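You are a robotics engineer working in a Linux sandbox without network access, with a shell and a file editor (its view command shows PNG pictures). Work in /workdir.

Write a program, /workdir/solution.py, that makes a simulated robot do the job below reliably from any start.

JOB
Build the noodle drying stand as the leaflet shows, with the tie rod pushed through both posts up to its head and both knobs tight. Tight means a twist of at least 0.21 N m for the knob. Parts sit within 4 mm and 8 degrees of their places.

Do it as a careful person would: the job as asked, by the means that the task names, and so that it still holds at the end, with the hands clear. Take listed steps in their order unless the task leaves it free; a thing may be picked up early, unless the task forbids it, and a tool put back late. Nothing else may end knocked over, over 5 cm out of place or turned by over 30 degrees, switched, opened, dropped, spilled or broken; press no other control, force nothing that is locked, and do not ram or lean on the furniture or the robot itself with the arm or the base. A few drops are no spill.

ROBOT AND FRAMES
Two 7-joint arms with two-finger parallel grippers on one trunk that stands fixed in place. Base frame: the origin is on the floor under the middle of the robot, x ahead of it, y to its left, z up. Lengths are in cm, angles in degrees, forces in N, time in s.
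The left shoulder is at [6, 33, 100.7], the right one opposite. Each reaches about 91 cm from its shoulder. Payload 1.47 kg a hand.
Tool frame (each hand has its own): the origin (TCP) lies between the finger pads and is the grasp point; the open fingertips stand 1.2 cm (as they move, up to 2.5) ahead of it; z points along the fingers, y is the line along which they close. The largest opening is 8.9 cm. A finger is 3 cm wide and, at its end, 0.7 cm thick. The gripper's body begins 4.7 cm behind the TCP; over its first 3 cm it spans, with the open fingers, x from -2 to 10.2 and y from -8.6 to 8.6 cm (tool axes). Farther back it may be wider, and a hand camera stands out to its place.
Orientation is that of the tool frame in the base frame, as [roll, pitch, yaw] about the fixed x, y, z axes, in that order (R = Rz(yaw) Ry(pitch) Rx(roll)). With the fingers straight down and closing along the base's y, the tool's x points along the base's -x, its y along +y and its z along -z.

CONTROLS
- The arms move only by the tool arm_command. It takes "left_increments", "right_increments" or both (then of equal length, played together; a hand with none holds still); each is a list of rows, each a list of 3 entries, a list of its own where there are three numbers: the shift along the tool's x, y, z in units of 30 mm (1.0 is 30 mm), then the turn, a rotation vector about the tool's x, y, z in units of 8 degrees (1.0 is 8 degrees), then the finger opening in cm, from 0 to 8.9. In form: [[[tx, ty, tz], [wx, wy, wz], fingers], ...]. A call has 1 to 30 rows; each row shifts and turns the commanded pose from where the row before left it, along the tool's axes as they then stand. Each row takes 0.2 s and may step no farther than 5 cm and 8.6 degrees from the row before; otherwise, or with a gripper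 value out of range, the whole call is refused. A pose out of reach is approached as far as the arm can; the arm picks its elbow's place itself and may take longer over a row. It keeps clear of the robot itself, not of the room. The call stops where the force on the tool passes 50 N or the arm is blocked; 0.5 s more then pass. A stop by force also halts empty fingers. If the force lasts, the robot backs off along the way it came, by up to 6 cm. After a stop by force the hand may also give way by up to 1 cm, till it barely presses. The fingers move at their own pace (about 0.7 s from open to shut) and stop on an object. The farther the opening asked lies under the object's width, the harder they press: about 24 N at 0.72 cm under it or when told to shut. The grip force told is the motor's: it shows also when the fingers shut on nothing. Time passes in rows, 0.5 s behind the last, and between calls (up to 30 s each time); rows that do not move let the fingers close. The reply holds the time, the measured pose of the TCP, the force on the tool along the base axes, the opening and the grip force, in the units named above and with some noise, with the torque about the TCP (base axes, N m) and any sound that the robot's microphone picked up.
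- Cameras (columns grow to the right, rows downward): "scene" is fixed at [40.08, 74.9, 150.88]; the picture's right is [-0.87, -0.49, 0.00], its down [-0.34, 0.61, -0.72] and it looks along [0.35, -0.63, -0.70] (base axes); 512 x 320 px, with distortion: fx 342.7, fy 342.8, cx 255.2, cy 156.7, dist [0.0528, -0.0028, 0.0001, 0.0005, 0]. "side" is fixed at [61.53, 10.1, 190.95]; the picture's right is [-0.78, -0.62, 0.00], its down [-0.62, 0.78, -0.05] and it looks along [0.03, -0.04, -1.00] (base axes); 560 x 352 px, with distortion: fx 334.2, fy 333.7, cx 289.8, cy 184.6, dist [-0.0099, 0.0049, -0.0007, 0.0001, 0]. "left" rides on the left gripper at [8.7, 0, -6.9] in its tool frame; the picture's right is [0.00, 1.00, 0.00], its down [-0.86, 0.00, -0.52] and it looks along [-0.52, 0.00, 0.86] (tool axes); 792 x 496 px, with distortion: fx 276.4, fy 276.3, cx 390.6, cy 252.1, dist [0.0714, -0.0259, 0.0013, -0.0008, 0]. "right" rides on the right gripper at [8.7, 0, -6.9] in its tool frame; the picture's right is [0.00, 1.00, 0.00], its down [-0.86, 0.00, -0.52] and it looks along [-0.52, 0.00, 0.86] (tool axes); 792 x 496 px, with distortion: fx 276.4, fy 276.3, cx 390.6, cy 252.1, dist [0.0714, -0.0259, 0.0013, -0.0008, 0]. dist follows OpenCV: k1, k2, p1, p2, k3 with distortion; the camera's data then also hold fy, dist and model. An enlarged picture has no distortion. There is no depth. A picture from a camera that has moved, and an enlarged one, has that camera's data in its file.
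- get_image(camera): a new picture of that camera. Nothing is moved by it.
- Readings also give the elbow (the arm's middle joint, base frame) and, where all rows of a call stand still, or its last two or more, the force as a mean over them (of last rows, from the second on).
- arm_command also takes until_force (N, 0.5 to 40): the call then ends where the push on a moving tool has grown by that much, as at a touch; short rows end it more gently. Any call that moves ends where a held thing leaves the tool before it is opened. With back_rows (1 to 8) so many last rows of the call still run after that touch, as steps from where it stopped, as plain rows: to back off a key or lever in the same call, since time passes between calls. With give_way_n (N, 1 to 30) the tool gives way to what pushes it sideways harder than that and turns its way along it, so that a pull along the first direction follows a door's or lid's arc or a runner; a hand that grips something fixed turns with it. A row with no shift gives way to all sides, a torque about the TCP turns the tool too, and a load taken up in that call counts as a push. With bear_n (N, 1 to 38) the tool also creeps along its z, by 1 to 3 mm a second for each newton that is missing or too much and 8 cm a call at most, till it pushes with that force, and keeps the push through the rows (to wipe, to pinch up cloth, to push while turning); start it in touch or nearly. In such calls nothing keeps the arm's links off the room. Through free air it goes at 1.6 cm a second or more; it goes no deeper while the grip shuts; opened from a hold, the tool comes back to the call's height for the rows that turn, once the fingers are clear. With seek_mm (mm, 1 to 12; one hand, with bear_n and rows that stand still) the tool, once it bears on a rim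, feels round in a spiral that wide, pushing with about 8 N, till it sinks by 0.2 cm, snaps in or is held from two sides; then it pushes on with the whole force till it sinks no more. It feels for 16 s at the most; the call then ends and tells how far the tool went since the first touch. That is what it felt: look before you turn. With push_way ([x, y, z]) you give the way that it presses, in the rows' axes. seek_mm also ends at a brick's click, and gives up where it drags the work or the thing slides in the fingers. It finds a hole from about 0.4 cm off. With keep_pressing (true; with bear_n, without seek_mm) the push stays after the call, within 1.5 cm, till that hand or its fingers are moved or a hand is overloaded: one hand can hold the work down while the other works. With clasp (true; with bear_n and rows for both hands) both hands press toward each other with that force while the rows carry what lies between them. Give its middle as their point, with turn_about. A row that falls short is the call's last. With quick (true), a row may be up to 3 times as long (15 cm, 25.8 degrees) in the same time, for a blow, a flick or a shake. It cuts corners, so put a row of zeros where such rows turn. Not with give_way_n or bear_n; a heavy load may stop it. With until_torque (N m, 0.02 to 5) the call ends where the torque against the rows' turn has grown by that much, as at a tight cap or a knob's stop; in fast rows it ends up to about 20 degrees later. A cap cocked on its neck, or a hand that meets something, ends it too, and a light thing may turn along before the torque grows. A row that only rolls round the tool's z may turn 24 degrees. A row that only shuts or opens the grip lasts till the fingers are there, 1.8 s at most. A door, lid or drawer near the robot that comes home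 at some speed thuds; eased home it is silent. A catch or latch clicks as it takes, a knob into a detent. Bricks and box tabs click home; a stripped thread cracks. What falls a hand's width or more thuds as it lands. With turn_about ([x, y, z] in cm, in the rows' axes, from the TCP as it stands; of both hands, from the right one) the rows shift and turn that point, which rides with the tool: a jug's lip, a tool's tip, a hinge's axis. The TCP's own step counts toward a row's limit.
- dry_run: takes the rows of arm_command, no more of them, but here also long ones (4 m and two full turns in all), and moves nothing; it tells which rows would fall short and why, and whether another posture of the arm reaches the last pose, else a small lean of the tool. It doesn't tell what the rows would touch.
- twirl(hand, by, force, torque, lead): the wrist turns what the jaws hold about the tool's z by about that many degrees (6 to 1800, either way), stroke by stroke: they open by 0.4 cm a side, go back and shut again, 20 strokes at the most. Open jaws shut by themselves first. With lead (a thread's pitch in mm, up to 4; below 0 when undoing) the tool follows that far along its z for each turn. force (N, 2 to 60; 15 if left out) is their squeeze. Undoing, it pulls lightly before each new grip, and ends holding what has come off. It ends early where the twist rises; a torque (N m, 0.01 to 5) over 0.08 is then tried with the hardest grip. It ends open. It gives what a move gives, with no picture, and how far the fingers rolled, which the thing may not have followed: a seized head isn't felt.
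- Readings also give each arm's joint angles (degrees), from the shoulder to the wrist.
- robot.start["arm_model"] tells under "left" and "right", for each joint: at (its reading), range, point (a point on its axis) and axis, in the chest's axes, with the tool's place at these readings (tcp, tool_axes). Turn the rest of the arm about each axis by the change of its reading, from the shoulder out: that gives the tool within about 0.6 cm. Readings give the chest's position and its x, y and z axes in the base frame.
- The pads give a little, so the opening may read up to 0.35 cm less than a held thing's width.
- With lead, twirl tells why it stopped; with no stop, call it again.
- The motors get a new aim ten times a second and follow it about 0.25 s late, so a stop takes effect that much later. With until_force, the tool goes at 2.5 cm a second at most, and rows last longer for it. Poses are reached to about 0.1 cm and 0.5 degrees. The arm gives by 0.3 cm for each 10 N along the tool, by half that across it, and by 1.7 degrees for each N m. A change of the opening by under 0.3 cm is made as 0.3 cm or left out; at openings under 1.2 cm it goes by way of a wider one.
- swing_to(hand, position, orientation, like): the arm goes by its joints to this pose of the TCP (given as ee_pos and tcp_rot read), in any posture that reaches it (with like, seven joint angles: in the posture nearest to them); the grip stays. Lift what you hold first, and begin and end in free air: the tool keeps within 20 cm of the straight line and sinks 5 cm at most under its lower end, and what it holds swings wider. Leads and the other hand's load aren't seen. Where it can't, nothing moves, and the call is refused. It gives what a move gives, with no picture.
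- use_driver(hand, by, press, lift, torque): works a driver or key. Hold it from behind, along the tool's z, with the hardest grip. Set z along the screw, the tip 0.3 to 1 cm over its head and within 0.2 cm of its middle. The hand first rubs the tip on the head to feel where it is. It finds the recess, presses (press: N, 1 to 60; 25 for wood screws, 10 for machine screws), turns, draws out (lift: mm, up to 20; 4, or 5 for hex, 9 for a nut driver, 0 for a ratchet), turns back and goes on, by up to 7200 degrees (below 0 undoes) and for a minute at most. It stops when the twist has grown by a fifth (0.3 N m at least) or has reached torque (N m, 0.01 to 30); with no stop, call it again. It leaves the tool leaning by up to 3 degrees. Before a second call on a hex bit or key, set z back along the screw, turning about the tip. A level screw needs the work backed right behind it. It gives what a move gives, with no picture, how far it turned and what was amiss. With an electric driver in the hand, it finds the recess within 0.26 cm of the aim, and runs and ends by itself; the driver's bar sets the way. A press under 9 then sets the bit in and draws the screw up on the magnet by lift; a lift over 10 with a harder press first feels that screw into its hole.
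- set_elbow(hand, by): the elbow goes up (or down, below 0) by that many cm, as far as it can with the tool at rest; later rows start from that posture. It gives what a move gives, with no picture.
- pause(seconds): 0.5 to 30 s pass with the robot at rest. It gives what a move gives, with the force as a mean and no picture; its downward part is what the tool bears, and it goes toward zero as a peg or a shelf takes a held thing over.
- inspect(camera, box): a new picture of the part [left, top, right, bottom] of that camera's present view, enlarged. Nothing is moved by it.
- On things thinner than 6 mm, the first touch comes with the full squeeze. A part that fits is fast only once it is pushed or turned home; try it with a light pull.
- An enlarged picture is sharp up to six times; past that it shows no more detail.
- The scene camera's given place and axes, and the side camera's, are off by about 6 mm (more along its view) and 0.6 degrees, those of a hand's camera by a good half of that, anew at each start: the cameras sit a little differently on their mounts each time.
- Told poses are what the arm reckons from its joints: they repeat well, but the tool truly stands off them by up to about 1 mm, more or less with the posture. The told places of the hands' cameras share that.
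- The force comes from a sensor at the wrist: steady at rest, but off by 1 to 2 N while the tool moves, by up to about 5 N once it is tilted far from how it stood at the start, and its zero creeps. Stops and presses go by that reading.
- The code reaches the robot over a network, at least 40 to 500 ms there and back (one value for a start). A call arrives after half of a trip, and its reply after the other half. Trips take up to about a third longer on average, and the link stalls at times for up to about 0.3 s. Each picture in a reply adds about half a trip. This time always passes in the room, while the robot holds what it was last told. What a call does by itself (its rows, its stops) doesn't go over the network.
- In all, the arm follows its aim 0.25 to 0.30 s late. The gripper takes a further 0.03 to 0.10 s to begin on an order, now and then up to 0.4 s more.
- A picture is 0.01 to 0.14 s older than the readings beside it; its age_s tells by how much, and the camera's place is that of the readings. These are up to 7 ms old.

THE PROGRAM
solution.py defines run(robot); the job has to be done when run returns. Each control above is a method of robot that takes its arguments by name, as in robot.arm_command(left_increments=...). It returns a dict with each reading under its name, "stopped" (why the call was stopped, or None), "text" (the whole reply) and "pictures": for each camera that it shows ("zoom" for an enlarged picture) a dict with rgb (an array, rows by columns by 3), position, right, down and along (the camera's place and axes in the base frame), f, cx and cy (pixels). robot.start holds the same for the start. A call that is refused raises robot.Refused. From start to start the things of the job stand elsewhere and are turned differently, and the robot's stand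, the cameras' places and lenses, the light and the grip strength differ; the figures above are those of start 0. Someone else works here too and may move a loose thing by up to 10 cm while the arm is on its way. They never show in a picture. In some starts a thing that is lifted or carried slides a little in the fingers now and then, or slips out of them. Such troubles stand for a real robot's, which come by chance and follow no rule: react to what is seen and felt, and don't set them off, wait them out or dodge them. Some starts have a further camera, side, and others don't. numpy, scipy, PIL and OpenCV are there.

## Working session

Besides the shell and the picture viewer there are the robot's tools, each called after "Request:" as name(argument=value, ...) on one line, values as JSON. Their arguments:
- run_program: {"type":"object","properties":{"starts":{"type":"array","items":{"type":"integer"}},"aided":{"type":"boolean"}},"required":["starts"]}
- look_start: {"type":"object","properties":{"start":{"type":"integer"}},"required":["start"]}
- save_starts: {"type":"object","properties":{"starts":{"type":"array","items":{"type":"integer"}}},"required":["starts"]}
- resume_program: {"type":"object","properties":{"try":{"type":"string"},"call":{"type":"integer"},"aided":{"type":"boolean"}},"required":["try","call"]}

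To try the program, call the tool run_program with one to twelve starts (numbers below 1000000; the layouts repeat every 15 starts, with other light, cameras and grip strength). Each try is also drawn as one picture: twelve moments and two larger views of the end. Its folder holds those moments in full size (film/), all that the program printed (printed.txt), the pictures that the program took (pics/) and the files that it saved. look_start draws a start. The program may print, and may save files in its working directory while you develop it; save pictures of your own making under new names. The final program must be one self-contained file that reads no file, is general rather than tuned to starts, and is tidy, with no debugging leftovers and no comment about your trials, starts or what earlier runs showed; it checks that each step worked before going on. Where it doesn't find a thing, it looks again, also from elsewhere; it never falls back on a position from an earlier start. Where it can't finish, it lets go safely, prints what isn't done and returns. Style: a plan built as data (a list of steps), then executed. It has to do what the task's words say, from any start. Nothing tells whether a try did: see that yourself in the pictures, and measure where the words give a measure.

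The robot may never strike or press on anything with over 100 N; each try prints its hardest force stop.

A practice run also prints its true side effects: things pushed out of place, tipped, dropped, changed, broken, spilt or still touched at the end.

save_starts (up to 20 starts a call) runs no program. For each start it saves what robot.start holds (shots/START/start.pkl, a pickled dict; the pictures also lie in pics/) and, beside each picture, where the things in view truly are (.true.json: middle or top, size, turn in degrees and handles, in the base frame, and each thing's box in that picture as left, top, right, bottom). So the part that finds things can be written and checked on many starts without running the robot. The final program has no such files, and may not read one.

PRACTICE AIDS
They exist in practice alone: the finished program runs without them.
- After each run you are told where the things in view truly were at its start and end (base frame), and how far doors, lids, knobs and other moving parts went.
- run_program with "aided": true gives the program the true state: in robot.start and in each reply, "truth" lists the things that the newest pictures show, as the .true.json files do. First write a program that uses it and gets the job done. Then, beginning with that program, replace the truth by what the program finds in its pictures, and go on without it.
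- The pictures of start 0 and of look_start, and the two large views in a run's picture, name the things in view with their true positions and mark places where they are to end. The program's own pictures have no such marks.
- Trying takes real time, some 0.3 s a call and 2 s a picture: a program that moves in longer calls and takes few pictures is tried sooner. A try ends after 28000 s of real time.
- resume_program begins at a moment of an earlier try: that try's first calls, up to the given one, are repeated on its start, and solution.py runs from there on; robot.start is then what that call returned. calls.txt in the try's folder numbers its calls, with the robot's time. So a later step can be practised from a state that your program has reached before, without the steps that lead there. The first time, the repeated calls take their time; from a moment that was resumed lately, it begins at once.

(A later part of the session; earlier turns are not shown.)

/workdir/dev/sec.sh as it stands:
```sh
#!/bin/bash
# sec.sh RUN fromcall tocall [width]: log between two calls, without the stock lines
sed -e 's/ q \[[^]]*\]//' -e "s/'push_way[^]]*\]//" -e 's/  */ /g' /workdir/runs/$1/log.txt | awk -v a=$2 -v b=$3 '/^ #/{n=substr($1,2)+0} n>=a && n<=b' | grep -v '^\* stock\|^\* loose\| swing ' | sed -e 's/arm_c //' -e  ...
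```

```bash
cd /workdir && dev/sec.sh 047_start173 0 125 170; ls runs/047_start173 | head -80; ls runs/047_start173/pics | head -50
```

```text
===== look over the table from call 0 t 0
* found board 0.84527797 0.62 True [70.21 0.18 76.66 0.17 -0.39 -88.53]
 #7 19s l [63.23 5.23 93.11] f [0. -0.2 1.2] tq [0.01 0. 0.] gap 8.89 11 
 #9 24s l [75.17 3.19 90.03] f [-0.1 0.1 0.1] tq [-0.02 -0.01 0.] gap 8.89 12 
 #11 28s l [66.2 13.16 91.11] f [0.2 0.1 -0.1] tq [-0.02 0.04 0.02] gap 8.89 12 
 #13 31s l [62.33 14.45 107.96] f [-0.1 0. 0.2] tq [-0.01 -0.02 0.] gap 8.89 5 
 #19 44s r [63.18 -4.76 93.08] f [-0.2 -0.1 -0.1] tq [0.02 -0.02 0.] gap 8.89 11 
 #21 49s r [75.24 -2.89 90.04] f [-0.3 -0.4 0.4] tq [0.1 -0.07 -0.02] gap 8.89 12 
 #23 53s r [66.17 -12.81 91.05] f [0.1 0.2 -0.1] tq [-0.03 0.01 0.] gap 8.89 12 
 #25 56s r [62.46 -14.1 107.99] f [-0.2 -0.1 -0.1] tq [0.01 -0.03 0.] gap 8.89 5 
!!!!! trouble at call 26 the pictures of the board do not agree | calibrate:1058 < survey:1028 < carry_out:1993
===== look over the table from call 26 t 60
* found board 0.80193883 0.50 False [70.12 -0.32 75.65 -0. -0. -88.54]
!!!!! trouble at call 32 the board is not in sight | find_board:1044 < survey:1020 < carry_out:1993
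===== look over the table from call 33 t 75
* found board 0.8475325 0.57 True [69.93 0.15 76.68 0.93 -1.02 -88.49]
 #40 91s l [62.87 5.25 93.04] f [0.1 -0.2 0.1] tq [0.03 0.01 0.] gap 8.89 11 
 #42 96s l [74.9 3.15 90.] f [0. -0.2 0.1] tq [0. 0.01 0.02] gap 8.89 12 
 #44 100s l [65.87 13.1 91.06] f [0. -0.1 0.1] tq [0.01 -0.01 0.] gap 8.89 12 
 #46 103s l [62.1 14.33 107.99] f [-0.1 -0.1 0.3] tq [0. -0.01 0.] gap 8.89 5 
 #54 120s r [62.9 -4.92 93.16] f [-0.3 0.1 0.1] tq [-0.01 -0.05 0.] gap 8.89 11 
 #56 124s r [74.94 -2.85 90.16] f [-0.4 -0.2 0.5] tq [0.07 -0.07 -0.05] gap 8.89 12 
 #58 128s r [65.9 -12.73 91.14] f [0. 0.2 0.] tq [-0.01 -0.01 0.] gap 8.89 12 
 #60 131s r [62.15 -14.09 107.98] f [-0.2 0. -0.1] tq [0.01 -0.03 0.] gap 8.89 5 
* cal 0.80 [(array([-0.14, 0.15, 1.3 , -0.34, -0.28, 0.72]), np.float32(-0.121034145)), (array([-0.24, -0.33, -0.24, 0.05, 0.66, -0.17]), np.float32(-0.10501951))] [69.39
* found pan 0.942015 0.88 False [86.4 3.91 74.91 -0. 0. 77.01]
* found knob 0.88384193 0.81 False [57.32 1.71 74.9 0. -0. -90.]
* found knob 0.779503 0.83 False [56.62 -4.79 74.94 0. 0. -90.]
* found bar 0.9244515 0.85 False [76.05 -36.98 74.77 -0. -0. 3.71]
* found bar 0.9064512 0.85 False [71.78 -31.6 74.77 -0. -0. -0.93]
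* found bar 0.4353642 0.43 False [72.05 31.73 74.76 179.61 11.87 0.]
* found post 0.92838234 0.79 False [66.52 -26.24 74.92 -0. -0. -3.52]
* found post 0.89769137 0.95 False [63.74 -19.9 74.99 -0. -0. -5.33]
* found post 0.49820766 0.33 False [78.88 21.89 74.77 -0. -0. -172.64]
* found post 0.49562618 0.34 True [65.9 25.85 76.22 -5.58 0.76 7.87]
* found rod 0.9156715 0.85 False [71.96 25.78 75.65 -0.02 0.24 7.4]
* found rod 0.9125361 0.79 False [72.29 21.5 75.56 0.02 -0.25 7.6]
* found rod 0.9019183 0.77 False [69.78 42.35 75.62 -0.01 0.17 7.47]
* found rod 0.90013456 0.86 False [70.31 38.27 75.53 0.02 -0.28 7.44]
* found rod 0.8961812 0.84 False [70.82 34.08 75.57 0.02 -0.28 7.47]
* found rod 0.8888351 0.89 False [71.36 29.84 75.65 -0. 0.06 7.42]
* found tie rod 0.8743577 0.74 False [83.14 -46.33 75.68 -0. 0.04 12.02]
===== flour pan from call 61 t 134
 #63 169s r [60.4 -12.7 88.5] f [-0.4 -0.2 0.3] tq [0.05 -0.1 -0.04] gap 8.89 5 
 #65 174s l [88.43 21.32 85.22] f [0. -0.2 -0.4] tq [0. -0.03 0.03] gap 1.44 6 
* pan 1.00 106 [0.01 0. -0.09 0. 0. -0.03] | est-true [0.18 0.01 -0.25] flour pan yaw -103.0 tilt 0
 #67 177s l [86.57 13.68 81.16] f [0. -0.2 0.2] tq [0.02 0. 0.01] gap 1.44 3 
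* pan 1.00 221 [-0.01 0.17 -0.02 -0. 0. 0.01] | est-true [0.15 -0.15 -0.27] flour pan yaw -103.0 tilt 0
 #69 180s l [86.49 13.33 79.68] f [0.1 -0.1 0.1] tq [0.01 0.02 0.01] gap 1.44 1 
 #70 182s l [86.63 13.27 77.38] f [-0.5 0. 3.1] tq [0.01 0.04 0.03] gap 1.44 6 {'until_force': 5} 
 #71 183s l [86.57 13.31 77.33] f [0.7 -0.4 1.9] tq [-0.03 -0.11 -0.03] gap 0.27 1 
 #72 184s l [86.45 13.35 81.08] f [0.2 -0.2 -1.] tq [0.14 0.02 0.01] gap 0.3 2 
 #73 188s l [67.31 10. 83.2] f [-0.3 -0.1 -1.1] tq [0.12 0.01 0.01] gap 0.3 14 
 #74 189s l [67.31 10. 81.65] f [0.2 0.4 -1.1] tq [0.09 0.06 -0.02] gap 0.3 1 
* board 0.92 355 [-0.01 -0.07 0.08 -0. 0. -0.07]
* pan 1.00 137 [0.03 0.08 -0.25 -0.69 1.07 -0.09] | est-true [0.27 0.11 -0.28] flour pan yaw -89.0 tilt 1
* aim error [-0.06 -0.05 -0.11 -0.3 1.03 -0.08]
 #77 191s l [67.35 9.92 81.78] f [0.2 -0.3 -1.] tq [0.13 0.06 0.03] gap 0.3 1 
 #78 194s l [67.36 9.95 80.43] f [0.3 -0.1 0.4] tq [0.12 0.05 0.] gap 0.3 8 {'until_force': 4} ["stopped in row 8 (left hand): F
* lowered to 0.10 [-0.02 0.03 0.1 0.09 0.04 -0.1]
 #79 195s l [67.37 9.94 80.48] f [0.1 -0.6 1.4] tq [0. 0.01 0.01] gap 1.48 1 
 #80 196s l [67.3 10.02 84.53] f [0. -0.1 0.1] tq [0.01 0.01 0.01] gap 1.48 3 
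* board 0.90 439 [-0.02 -0. -0.03 0. -0. 0.04]
* pan 0.98 192 [-0.05 0.1 -0.06 -0.35 -1.11 0.32] | est-true [0.23 -0.06 -0.25] flour pan yaw -89.0 tilt 0
* pan lies [0.07 -0.13 0.04] 1.12
 #83 199s r [60.38 -12.67 107.62] f [-0.1 0. 0.] tq [0.03 -0.09 -0.05] gap 8.89 5 
 #85 204s l [67.27 9.99 107.69] f [0.2 0. -0.1] tq [-0.01 0.02 -0.01] gap 1.48 6 
===== left post from call 86 t 206
 #88 212s l [66.63 27.51 81.71] f [0.2 -0.3 0.1] tq [0.04 0.02 -0.03] gap 1.48 7 
 #90 218s r [65.72 -28.24 84.78] f [-0.3 0.2 0.1] tq [-0.02 -0.04 0.] gap 3.27 6 
* post 0.86 232 [0.12 -0.03 -0.36 -0.23 -0. 0.] | est-true [-0.13 0.12 -0.23] post yaw -95.0 tilt 90
 #92 221s r [66.1 -20.21 80.61] f [-0.1 0.1 0.1] tq [0. -0.01 -0.01] gap 3.27 3 
* post 0.89 441 [0.12 0.07 0.04 0.05 -0. -0.] | est-true [-0.09 0.18 -0.35] post yaw -95.0 tilt 90
 #94 223s r [66.07 -20.09 79.01] f [-0.1 -0.1 0.] tq [0.04 -0.02 0.] gap 3.27 1 
 #95 224s r [66.14 -20.11 76.53] f [-0.1 0.1 0.1] tq [0. -0.03 0.] gap 3.27 5 {'until_force': 5} 
 #96 226s r [66.14 -20.11 76.54] f [-0.2 0. 0.1] tq [0. -0.04 0.02] gap 2.2 1 
 #97 227s r [66.13 -20.21 80.58] f [0. 0.1 -0.7] tq [0. -0.03 0.] gap 2.2 3 
 #98 233s r [67.05 13.48 92.02] f [-0.1 0.4 0.] tq [0.09 -0.06 -0.16] gap 2.2 22 
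 #99 234s r [67.21 13.39 89.88] f [0.1 -0.3 0.3] tq [0.1 0. -0.07] gap 2.2 1 
* board 0.84 304 [-0.01 0.01 0.16 -0. 0. 0.16]
* post 0.88 257 [-0.24 0.23 0.03 -0.22 -0.17 0.23] | est-true [0.14 0.18 -0.] post yaw -89.0 tilt 1
* aim error [-0.12 0.16 -0.14 -0.3 -0.11 0.13]
 #102 236s r [67.36 13.22 90.05] f [0.1 0. -0.1] tq [0.09 -0.06 -0.13] gap 2.2 1 
 #103 240s r [67.47 13.22 87.35] f [-0.3 0.8 1.3] tq [0.21 -0.06 -0.06] gap 2.2 13 {'until_force': 8} ["stopped in row 13 (right hand): F
* lowered to 0.05 [0.08 0.13 0.04 0.38 -0.1 -0.18]
 #104 241s r [67.41 13.14 87.35] f [0.1 -0.1 0.9] tq [0.1 -0.01 -0.11] gap 3.31 1 
 #105 244s r [61.39 13.24 87.22] f [0. -0.2 0.5] tq [0.1 -0.08 -0.1] gap 3.31 4 
* board 0.77 294 [-0.33 -0.19 -0.06 0. 0. -0.03]
* board 0.75 276 [-0.33 -0.19 -0.06 0. 0. -0.06]
* board 0.75 283 [-0.33 -0.19 -0.06 0. 0. -0.06]
* board 0.77 294 [-0.33 -0.19 -0.06 0. 0. -0.03]
* board 0.76 294 [-0.33 -0.19 -0.06 0. 0. -0.05]
* post 0.87 272 [-0.1 0.32 0.11 -0.33 1.28 1.] | est-true [-0.18 0.21 0.03] post yaw -89.0 tilt 0
* post lies [-0.02 0.44 0.16] 1.43
!!!!! trouble at call 107 the post is off its place by [-0.02 0.44 0.16] cm | confirm:1412 < stand_post:1516 < carry_out:1993
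 #108 248s r [61.32 13.36 107.65] f [0.2 0. 0.3] tq [0.09 -0.11 -0.13] gap 3.31 6 
 #110 254s l [66.69 27.53 107.68] f [0.1 -0.2 0.] tq [0.03 0.02 -0.02] gap 1.48 7 
* board 0.97 569 [0.33 0.17 -0.11 0. 0. -0.12]
* post 0.85 1036 [0.01 -0.43 -0.04 -0.18 -0.07 -0.26] | est-true [0.18 -0. -0.11] post yaw -89.0 tilt 0
* post lies [-0.01 0.02 0.12] 1.24
* views board | est-true [0.28 -0.03 -0.2] base board yaw -89.0 tilt 0
===== right post from call 125 t 279
calls.txt
dbg_066_pan.pkl
dbg_068_pan.pkl
dbg_076_pan.pkl
dbg_082_pan.pkl
dbg_091_post.pkl
dbg_093_post.pkl
dbg_101_post.pkl
dbg_107_post.pkl
dbg_125_bar.pkl
dbg_125_board.pkl
dbg_125_knob.pkl
dbg_125_post.pkl
dbg_125_rod.pkl
dbg_125_tierod.pkl
dbg_130_post.pkl
dbg_132_post.pkl
dbg_140_post.pkl
dbg_143_post.pkl
dbg_149_post.pkl
dbg_158_tierod.pkl
dbg_160_tierod.pkl
dbg_168_post.pkl
dbg_168_tierod.pkl
dbg_171_post.pkl
dbg_171_tierod.pkl
dbg_197_tierod.pkl
dbg_204_post.pkl
dbg_204_tierod.pkl
dbg_209_post.pkl
dbg_209_tierod.pkl
dbg_213_post.pkl
dbg_213_tierod.pkl
dbg_228_tierod.pkl
dbg_238_post.pkl
dbg_238_tierod.pkl
dbg_254_post.pkl
dbg_254_tierod.pkl
dbg_272_bar.pkl
dbg_272_board.pkl
dbg_272_knob.pkl
dbg_272_rod.pkl
dbg_272_tierod.pkl
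dbg_278_post.pkl
dbg_278_tierod.pkl
dbg_287_bar.pkl
dbg_289_bar.pkl
dbg_296_bar.pkl
dbg_296_post.pkl
dbg_300_bar.pkl
dbg_306_bar.pkl
dbg_306_post.pkl
dbg_310_bar.pkl
dbg_317_bar.pkl
dbg_326_bar.pkl
dbg_328_bar.pkl
dbg_335_bar.pkl
dbg_335_post.pkl
dbg_339_bar.pkl
dbg_346_bar.pkl
dbg_352_knob.pkl
dbg_354_knob.pkl
dbg_363_bar.pkl
dbg_366_bar.pkl
dbg_366_knob.pkl
dbg_369_bar.pkl
dbg_369_knob.pkl
dbg_375_bar.pkl
dbg_375_knob.pkl
dbg_381_bar.pkl
dbg_381_knob.pkl
dbg_396_bar.pkl
dbg_396_knob.pkl
dbg_469_bar.pkl
dbg_469_knob.pkl
dbg_476_knob.pkl
dbg_478_knob.pkl
dbg_487_bar.pkl
dbg_490_bar.pkl
dbg_490_knob.pkl
000_left.json
000_left.png
000_right.json
000_right.png
000_scene.json
000_scene.png
000_side.json
000_side.png
005_left.json
005_left.png
008_left.json
008_left.png
011_left.json
011_left.png
013_left.json
013_left.png
016_left.json
016_left.png
022_right.json
022_right.png
024_right.json
024_right.png
027_right.json
027_right.png
029_right.json
029_right.png
032_right.json
032_right.png
038_left.json
038_left.png
040_left.json
040_left.png
043_left.json
043_left.png
047_left.json
047_left.png
050_left.json
050_left.png
052_left.json
052_left.png
055_left.json
055_left.png
058_left.json
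058_left.png
060_left.json
060_left.png
066_right.json
066_right.png
068_right.json
068_right.png
```

```bash
cd /workdir && cat dev/hooks.py dev/devrun.py dev/off.py dev/show.py dev/final.py; cat dev/b_survey.py
```

```text
# ================================================================ development hooks
import pickle, os, time, traceback
from PIL import Image
np.set_printoptions(precision=2, suppress=True, linewidth=200)
NCALL=[0]; NOW=[0]; TRUTH=[None]; VERBOSE=[1]
LOG=open('log.txt','w',buffering=1)
def log(*a): print(*a,file=LOG)
_call=Rig.call
def _c(self,name,**a):
    r=_call(self,name,**a); NCALL[0]+=1
    if 't' in r: NOW[0]=r['t']
    if r.get('truth'): TRUTH[0]=r['truth']
    if name not in ('get_image','inspect','dry_run'):
        side=a.get('hand') or ('left' if 'left_increments' in a else 'right' if 'right_increments' in a else None)
        extra=[l for l in r['text'].split('\n') if not l.startswith(('t:','left_','right_','chest')) and 'joints allow' not in l]
        for h in self.hands:
            if side in (None,h.side) and (VERBOSE[0] or extra):
                log(f'  #{NCALL[0]} {NOW[0]:.0f}s {name[:5]} {h.side[0]}',h.T[:3,3],'f',h.force,'tq',h.torque,'gap',h.gap,'q',h.joints.round().astype(int),len(a.get(h.side+'_increments',[])) or '',{k:v for k,v in a.items() if 'incre' not in k and k not in('hand','position','orientation','like')} or '',[e[:400] for e in extra] or '')
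    return r
Rig.call=_c
_vi=View.__init__
def _v(self,picture,mount,tools,gaps):
    _vi(self,picture,mount,tools,gaps); self.pic=dict(picture); self.gaps=gaps
    self.side=min(tools,key=lambda s:np.linalg.norm(apply(tools[s],EYE)-self.told[:3,3])) if tools else None
View.__init__=_v
def draw(view,parts,scene,scale=2,reach=2):
    im=cv2.resize(view.rgb.astype(np.uint8),None,fx=scale,fy=scale,interpolation=cv2.INTER_CUBIC)
    for p in parts:
        e=Edges(view,p,scene,reach)
        if not len(e.P): continue
        uv=view.project(apply(p.pose_in(view),e.P)); h=e.hits()
        for (u,v),ok in zip(uv,h):
            cv2.circle(im,(int(((u+.5)*scale-.5)*16),int(((v+.5)*scale-.5)*16)),14,(0,255,0) if ok else (255,0,255),-1,cv2.LINE_AA,4)
    return im
def snap(name,view,parts,scene):
    Image.fromarray(draw(view,parts,scene)).save(f'dbg_{NCALL[0]:03d}_{name}.jpg',quality=88)

class Stop(Exception): pass
STEPS=[0]
def note(*things):
    if things and isinstance(things[0],str) and things[0]=='step':
        job,name=things[1:]
        save_state(job)
        log('=====',name,'from call',NCALL[0],'t %.0f'%NOW[0]); 
        STEPS[0]+=1
        if STEPS[0]>STOP: raise Stop()
        return
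    if things and isinstance(things[0],str) and things[0]=='trouble':
        tb=traceback.extract_tb(things[1].__traceback__)
        log('!!!!! trouble at call',NCALL[0],things[1],'|',' < '.join(f'{f.name}:{f.lineno}' for f in tb[::-1][:6])); print('   at call',NCALL[0]); return
    txt=[]; part=views=scene=None
    for t in things:
        if isinstance(t,Part): part=t; txt.append(t.name)
        elif isinstance(t,list) and t and isinstance(t[0],View): views=t
        elif isinstance(t,list) and t and isinstance(t[0],Part): scene=t
        elif isinstance(t,float): txt.append('%.2f'%t)
        else: txt.append(str(t))
    if part is not None and TRUTH[0] and views:
        T=part.pose_in(views[-1]); mid={'post':[0,0,11.2],'tie rod':[0,0,13.6],"tie rod's head":[0,0,13.6],'bar':[0,0,1],'knob':[0,0,1.1],'pan':[0,0,1.1],'board':[0,0,-1.1]}.get(part.name,[0,0,0])
        c=apply(T,mid); tt=min(TRUTH[0],key=lambda t:np.linalg.norm(np.array(t['centre'])-c))
        txt.append(f"| est-true {c-tt['centre']} {tt['name']} yaw {tt['yaw']} tilt {tt['tilt']}")
    log('*',*txt)
    if views and part is not None:
        fn=f'dbg_{NCALL[0]:03d}_'+part.name.replace(" ","").replace("'","")
        if SNAPS>=0: pickle.dump(dict(views=[dict(pic=v.pic,side=v.side,mount=vars(v.mount),tools=v.tools,gaps=v.gaps,T=v.T) for v in views],scene=[(p.name,p.T,p.hand.side if p.hand else None) for p in scene+([] if part in scene else [part])],part=scene.index(part) if part in scene else len(scene),truth=TRUTH[0]),open(fn+'.pkl','wb'))
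        if SNAPS>0: Image.fromarray(np.vstack([draw(v,[part]+scene[:1],scene) for v in views[-2:]])).save(fn+'.jpg',quality=85)
def save_state(job):
    if job.board is None: return
    parts=job.scene; idx={id(p):k for k,p in enumerate(parts)}
    st=dict(table=job.table,parts=[(p.name,p.T,p.hand.side if p.hand else None,p.key,p.seat) for p in parts],built={k:idx[id(p)] for k,p in job.built.items()},loose=[idx[id(p)] for p in job.loose],done=set(job.done),
            hands={h.side:(h.mount.T,h.mount.margin,h.opening,h.mount.cast) for h in job.rig.hands},ncall=NCALL[0],arm_model=job.rig.robot.start['arm_model'],chest=job.rig.robot.start['chest position'])
    pickle.dump(st,open(f'state_{NCALL[0]:03d}.pkl','wb'))
def load_state(robot,path):
    st=pickle.load(open(path,'rb')); robot.start.setdefault('arm_model',st['arm_model']); robot.start.setdefault('chest position',st['chest'])
    job=Job(robot); H={h.side:h for h in job.rig.hands}; parts=[]
    for n,T,h,key,seat in st['parts']:
        p=Part(n,KINDS[n].shape,T); parts.append(p); p.key=key; p.seat=seat; p.askew=False
        if h: p.hand=H[h]; H[h].load=p; p.gap=H[h].gap
    job.table=st['table']; job.board=parts[0]; job.built={k:parts[i] for k,i in st['built'].items()}; job.loose=[parts[i] for i in st['loose']]; job.done=set(st['done'])
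    for s,(T,m,o,c) in st['hands'].items(): H[s].mount.cast=c; H[s].mount.T=T; H[s].mount.margin=m; H[s].opening=o
    NCALL[0]=st['ncall']
    return job
def run(robot):
    job=Job(robot) if not RESUME else load_state(robot,RESUME)
    try: carry_out(job)
    except Stop: pass
    except Exception:
        print(traceback.format_exc()[-900:]); log(traceback.format_exc())
    print('end at call',NCALL[0],'t %.0f'%NOW[0],'cpu %.0f'%time.process_time())
import sys, json, glob, os
from PIL import Image
for f in sorted(glob.glob('/workdir/src/[1-3]*.py')): exec(open(f).read())
np.set_printoptions(precision=3, suppress=True, linewidth=170)
TOLD={'left':pose([8.605,0.14,-6.883],np.c_[[0,1,0],[-0.856,0,-0.517],[-0.517,0,0.856]]),'right':pose([8.648,-0.052,-7.008],np.c_[[0,1,0],[-0.856,0,-0.517],[-0.517,0,0.856]])}
def loadv(path,side,mount,gap=8.9):
    c=json.load(open(path[:-4]+'.json')); c['rgb']=np.array(Image.open(path).convert('RGB'))
    v=View(c,mount,{}, {side:gap}); v.tools={side:v.told@inv(TOLD[side])}; v.path=path
    return v
def draw(view,parts,scene,scale=2,reach=2,crop=None):
    im=cv2.resize(view.rgb.astype(np.uint8),None,fx=scale,fy=scale,interpolation=cv2.INTER_CUBIC)
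    for p in parts:
        e=Edges(view,p,scene,reach)
        if not len(e.P): continue
        uv=view.project(apply(p.pose_in(view),e.P)); h=e.hits()
        for (u,v),ok in zip(uv,h):
            cv2.circle(im,(int(((u+.5)*scale-.5)*16),int(((v+.5)*scale-.5)*16)),16,(0,255,0) if ok else (255,0,255),-1,cv2.LINE_AA,4)
    if crop: im=im[crop[1]*scale:crop[3]*scale,crop[0]*scale:crop[2]*scale]
    return im
def lying(c,yaw,back):
    R=rot(Z,yaw)@rot(Y,90); return pose(np.array(c)-back*R[:,2],R)
def from_truth(t):
    c=np.array(t['centre'],float); n=t['name']; y=t['yaw']+90
    if n=='base board': return Part(n,BOARD,pose([c[0],c[1],76.84],rot(Z,y)))
    if n=='flour pan': return Part(n,PAN,pose([c[0],c[1],74],rot(Z,y)))
    if n=='post': return Part(n,POST,lying(c,y,11.2))
    if n=='notched bar': return Part(n,BAR,pose([c[0],c[1],74],rot(Z,y)))
    if n=='tie rod': return Part(n,TIE,lying(c,y,13.6))
    if n=='drying rod': return Part(n,ROD,lying(c,y,0))
    if n=='knob': return Part(n,KNOB,pose([c[0],c[1],74]))
def truth_scene(s):
    th={}
    for f in glob.glob(f'/workdir/shots/{s%15}/pics/*.true.json'):
        for t in json.load(open(f))['things']: th[(t['name'],tuple(t['centre']))]=t
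    return [p for p in (from_truth(t) for k,t in sorted(th.items())) if p]
def flat_spread(p,s=1,a=3):
    if p.shape in (POST,): return [0,s,s,a,0,0]
    if p.shape in (TIE,ROD): return [0.1,s,s,a,0.5,0]
    if p.shape is KNOB: return [s,s,0,0,0,0]
    return [s,s,0,0,0,a]
DOWN=np.diag([-1.,1,-1])
import pickle,time
class _H:
    def __init__(s,side): s.side=side
def note(*a): pass
def loadd(path):
    d=pickle.load(open(path,'rb')); V=[]
    for v in d['views']:
        m=Mount(); vars(m).update(v['mount']); w=View(v['pic'],m,v['tools'],v['gaps']); w.T=v['T']; w.pic=v['pic']; w.side=v['side']; V.append(w)
    S=[]
    for n,T,h in d['scene']:
        p=Part(n,KINDS[n].shape if n in KINDS else HEAD,T); p.hand=_H(h) if h else None; S.append(p)
    return V,S,(S[d['part']] if d['part'] is not None else None),d['truth']
import sys; sys.path.insert(0,'/workdir/dev')
from off import *
# show.py out.png pkl... : every view of each pickle, with the part drawn
out=sys.argv[1]; rows=[]
for f in sys.argv[2:]:
    V,S,p,tr=loadd(f)
    ims=[draw(v,[p],S,scale=2) for v in V[-2:]]
    while len(ims)<2: ims.append(0*ims[0])
    rows.append(np.hstack(ims))
im=np.vstack(rows); s=min(1,2000/im.shape[1])
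Image.fromarray(cv2.resize(im,None,fx=s,fy=s,interpolation=cv2.INTER_AREA)).save(out)
"""True errors of the finished stand, from the newest truths of an aided run."""
import sys,glob,pickle,numpy as np
np.set_printoptions(precision=2,suppress=True,linewidth=200)
for r in sys.argv[1:]:
    fs=sorted(glob.glob(r+'/dbg_*.pkl'),key=lambda f:int(f.split('dbg_')[1].split('_')[0]))
    tr=pickle.load(open(fs[-1],'rb'))['truth']
    b=[t for t in tr if t['name']=='base board'][0]; 
    st=pickle.load(open(sorted(glob.glob(r+'/state_*.pkl'),key=lambda f:int(f.split('state_')[1][:-4]))[-1],'rb')); B=st['parts'][0][1]
    R=B[:3,:3]; c=np.array([*b['centre'][:2],76.84]); out={}
    places={'post':[(0,e*12.98,9.27) for e in(1,-1)],'notched bar':[(0,e*12.98,18.04) for e in(1,-1)],'knob':[(0,e*12.98,20.13) for e in(1,-1)],'tie rod':[(0,-0.5,7.5)],'flour pan':[(0,0,1.1)],'drying rod':[(x,0,18.63) for x in(-9.6,-6.6,-3.6,3.6,6.6,9.6)]}
    for t in tr:
        if t['name'] in places:
            d=(np.array(t['centre'])-c)@R-np.array(places[t['name']]); d=d[np.linalg.norm(d,axis=1).argmin()]
            out.setdefault(t['name'],[]).append(d)
    print(r[-12:],' '.join(f"{k.split()[-1] if k!='tie rod' else 'tie'}×{len(v)} {max(v,key=np.linalg.norm)}" for k,v in out.items()).replace('  ',' '))
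"""Offline survey on the pictures of earlier runs."""
import sys; sys.path.insert(0,'/workdir/dev')
exec(open('/workdir/dev/off.py').read())
KIT = {"pan": 1, "knob": 2, "bar": 2, "post": 2, "rod": 6, "tie rod": 1}
NAMES={'base board':'board','flour pan':'pan','notched bar':'bar','drying rod':'rod'}
def wide_views(run):
    st=pickle.load(open(sorted(glob.glob(run+'/state_*.pkl'))[0],'rb')); V=[]
    for side in ('left','right'):
        m=Mount(); m.T,m.margin,_,m.cast=st['hands'][side]
        for f in sorted(glob.glob(f'{run}/pics/0*_{side}.png'))[1:]:
            c=json.load(open(f[:-4]+'.json'))
            if int(os.path.basename(f)[:3])<st['ncall'] and c['position'][2]>115: V.append(loadv(f,side,m))
    return V,st
PS=[]
def note(*a):
    if a[0]=='found': PS.append(a[2])
if __name__=='__main__':
  for run in sys.argv[1:]:
    V,st=wide_views(run); n=int(run.split('start')[1]); tr=truth_scene(n); t0=time.time()
    scene=[Part('board',BOARD,st['parts'][0][1])]; rep=[]; cand=[]
    _id=identify
    def ident(*a):
        r=_id(*a); cand.append(r); return r
    identify=ident
    for name,k in KIT.items():
        cand.clear(); PS.clear(); fs=find(KINDS[name],V,st['table'],scene,k); scene+=fs
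        for (s,p),ps in zip(cand,PS):
            c=(p.T@KINDS[name].spine)[:3,3]
            d=min(np.linalg.norm((c-(q.T@KINDS[name].spine)[:3,3])) if name not in('post','tie rod') else np.linalg.norm((apply(p.T,(11.2 if name=='post' else 13.6)*Z)-apply(q.T,(11.2 if name=='post' else 13.6)*Z))) for q in tr if NAMES.get(q.name,q.name)==name)
            rep.append(f"{name[:4]}{'+' if p in fs else '-'}{s*100:.0f}/{ps*100:.0f}{'a' if p.askew else ''}"+(f"({d:.1f})" if d>0.4 else ''))
        if len(fs)<k: rep.append('MISSING '+name)
    identify=_id
    print(run[-8:],len(V),'%.0fs'%(time.time()-t0),' '.join(rep),flush=True)
```

```bash
cd /workdir && python3 -c "
from PIL import Image
import numpy as np
fs=['005_left','008_left','011_left','013_left','016_left','024_right','027_right','029_right']
ims=[np.array(Image.open(f'runs/047_start173/pics/{f}.png').convert('RGB')) for f in fs]
im=np.vstack([np.hstack(ims[i:i+2]) for i in range(0,8,2)])
Image.fromarray(im).save('/tmp/a.png')
"; for r in runs/04[4-7]*; do echo $r $(grep -h '^\* cal\|found board' $r/log.txt | sed -e 's/array//g;s/np.float32//g;s/  */ /g' | cut -c1-200); done; head -c 600 runs/047_start173/pics/008_left.json
```

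```text
runs/044_start162
runs/045_start141
runs/046_start150
runs/047_start165 __pycache__ bak build.sh dbuild.sh dev lay.py pics runs shots solution.py src start0 found board 0.93287814 0.93 False [ 70.77 2.27 75.43 0. 0. -86.7 ] __pycache__ bak build.sh dbuild.sh dev lay.py pics runs shots solution.py src start0 cal 0.93 [(([-0.42, -0.22, -0.05, -0.12, 0.27, -0.03]), (-0.08893055)), (([-0.05, 0.21, -0.26, 0.27, 0.3 , -0.45]), (-0.18590018))] [70.89 2.45 76.94 0. 0. 3.36]
runs/047_start166 __pycache__ bak build.sh dbuild.sh dev lay.py pics runs shots solution.py src start0 found board 0.9251915 0.92 False [ 71.04 -0.65 75.67 0. -0. -87.84] __pycache__ bak build.sh dbuild.sh dev lay.py pics runs shots solution.py src start0 cal 0.92 [(([-0. , -0.01, 0.28, -0.2 , 0.25, -0.05]), (0.04281789)), (([ 0.18, -0.01, -0.37, -0.35, 0.22, 0.17]), (0.019328058))] [70.9 -0.82 76.9 0. -0. 2.25]
runs/047_start167 __pycache__ bak build.sh dbuild.sh dev lay.py pics runs shots solution.py src start0 found board 0.91322976 0.96 False [ 70.91 -1.38 75.73 -0. -0. -86.83] __pycache__ bak build.sh dbuild.sh dev lay.py pics runs shots solution.py src start0 cal 0.93 [(([-0.47, -0.24, 0.23, -0.11, 0.07, 0.14]), (-0.097474515)), (([-0.1 , 0.15, 0.09, -0.21, -0.3 , 0.11]), (-0.18271554))] [70.98 -1. 76.98 0. -0. 3. ]
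runs/047_start168 __pycache__ bak build.sh dbuild.sh dev lay.py pics runs shots solution.py src start0 found board 0.8411115 0.85 True [ 70.96 0.69 76.52 0.33 0.12 -87.39] __pycache__ bak build.sh dbuild.sh dev lay.py pics runs shots solution.py src start0 cal 0.93 [(([-0.28, 0.13, 1.16, -0.01, 0.26, 0.2 ]), (-0.05485511)), (([ 0.11, 0.16, -0.19, -0.29, 0.2 , 0.25]), (-0.04128754))] [70.64 0.74 76.9 0.29 -0.14 2.48]
runs/047_start169 __pycache__ bak build.sh dbuild.sh dev lay.py pics runs shots solution.py src start0 found board 0.92255384 0.89 False [ 70.83 1.25 75.23 0. 0. -90.19] __pycache__ bak build.sh dbuild.sh dev lay.py pics runs shots solution.py src start0 cal 0.90 [(([-0.2 , 0.09, -0.2 , -0.09, 0.27, 0.2 ]), (-0.08449197)), (([-0.23, 0.31, 0.95, -0.46, -0.49, -0.13]), (-0.08092898))] [70.65 1.16 76.83 -0. 0. -0.36]
runs/047_start170 __pycache__ bak build.sh dbuild.sh dev lay.py pics runs shots solution.py src start0 found board 0.93475664 0.94 False [ 70.21 2.57 75.22 0. 0. -87.49] __pycache__ bak build.sh dbuild.sh dev lay.py pics runs shots solution.py src start0 cal 0.94 [(([ 0.01, -0.41, -0.27, -0.05, 0.13, -0.02]), (-0.128277)), (([ 0.2 , -0.34, -0.45, -0.32, 0.31, -0.13]), (-0.09741527))] [70.62 2.45 76.86 -0. 0. 2.52]
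runs/047_start171 __pycache__ bak build.sh dbuild.sh dev lay.py pics runs shots solution.py src start0 found board 0.933081 0.91 False [71.02 1.62 75.3 0. -0. 86.09] __pycache__ bak build.sh dbuild.sh dev lay.py pics runs shots solution.py src start0 cal 0.92 [(([-0.31, 0.13, -0.21, -0.21, 0.01, 0.51]), (-0.23807687)), (([ 0.2 , -0.19, -0.42, -0.13, -0.08, 0.18]), (-0.19594768))] [70.6 1.83 76.92 0. 0. -4.44]
runs/047_start172 __pycache__ bak build.sh dbuild.sh dev lay.py pics runs shots solution.py src start0 found board 0.9297467 0.95 False [ 70.65 2.01 75.44 0. 0. -85.52] __pycache__ bak build.sh dbuild.sh dev lay.py pics runs shots solution.py src start0 cal 0.94 [(([-0.25, 0.27, -0.09, -0.02, 0.06, -0.08]), (-0.058555305)), (([ 0.1 , -0.04, 0.48, 0.23, 0.16, -0.28]), (-0.16706142))] [70.37 2.22 76.91 -0. -0. 4.56]
runs/047_start173 __pycache__ bak build.sh dbuild.sh dev lay.py pics runs shots solution.py src start0 found board 0.84527797 0.62 True [ 70.21 0.18 76.66 0.17 -0.39 -88.53] __pycache__ bak build.sh dbuild.sh dev lay.py pics runs shots solution.py src start0 found board 0.80193883 0.50 False [ 70.12 -0.32 75.65 -0. -0. -88.54] __pycache__ bak build.sh dbuild.sh dev lay.py pics runs shots solution.py src start0 found board 0.8475325 0.57 True [ 69.93 0.15 76.68 0.93 -1.02 -88.49] __pycache__ bak build.sh dbuild.sh dev lay.py pics runs shots solution.py src start0 cal 0.80 [(([-0.14, 0.15, 1.3 , -0.34, -0.28, 0.72]), (-0.121034145)), (([-0.24, -0.33, -0.24, 0.05, 0.66, -0.17]), (-0.10501951))] [69.39 0.54 76.56 -0.05 -1.24 0.78]
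runs/047_start174 __pycache__ bak build.sh dbuild.sh dev lay.py pics runs shots solution.py src start0 found board 0.9356881 0.89 False [70.69 0.34 75.15 0. -0. 84.48] __pycache__ bak build.sh dbuild.sh dev lay.py pics runs shots solution.py src start0 cal 0.93 [(([-0.37, -0.09, -0.18, -0.04, 0.28, -0.26]), (-0.1204837)), (([ 0.24, -0.04, 0.61, -0.23, 0.14, -0.1 ]), (-0.056587815))] [70.87 0.53 76.9 0. -0. -5.25]
runs/047_start175 __pycache__ bak build.sh dbuild.sh dev lay.py pics runs shots solution.py src start0 found board 0.9316122 0.89 False [ 71.29 -1.78 75.75 -0. -0. -90.95] __pycache__ bak build.sh dbuild.sh dev lay.py pics runs shots solution.py src start0 cal 0.92 [(([ 0.14, -0.04, 0.06, 0.05, -0.12, -0.1 ]), (-0.005375266)), (([ 0.15, -0.18, -0.11, -0.51, 0.27, -0.32]), (-0.05845058))] [71.39 -1.79 76.99 -0. -0. -0.89]
runs/047_start176 __pycache__ bak build.sh dbuild.sh dev lay.py pics runs shots solution.py src start0 found board 0.9150649 0.82 False [69.81 1.71 75.91 -0. 0. 87.76] __pycache__ bak build.sh dbuild.sh dev lay.py pics runs shots solution.py src start0 cal 0.93 [(([-0.16, 0.18, 0.49, 0.04, -0.01, 0.15]), (-0.10163504)), (([ 0.31, 0.15, 0.51, 0.05, -0.33, -0.02]), (-0.06770885))] [69.5 1.89 76.94 -0. 0. -2.43]
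{"position": [67.42, 7.97, 118.13], "right": [0.0036, -1.0, -0.002], "down": [-0.9984, -0.0037, 0.0561], "along": [-0.0561, 0.0018, -0.9984], "f": 276.4, "cx": 390.6, "cy": 252.1, "fy": 276.3, "dist": [0.0714, -0.0259, 0.0013, -0.0008, 0], "model": "radial", "age_s": 0.04}
```

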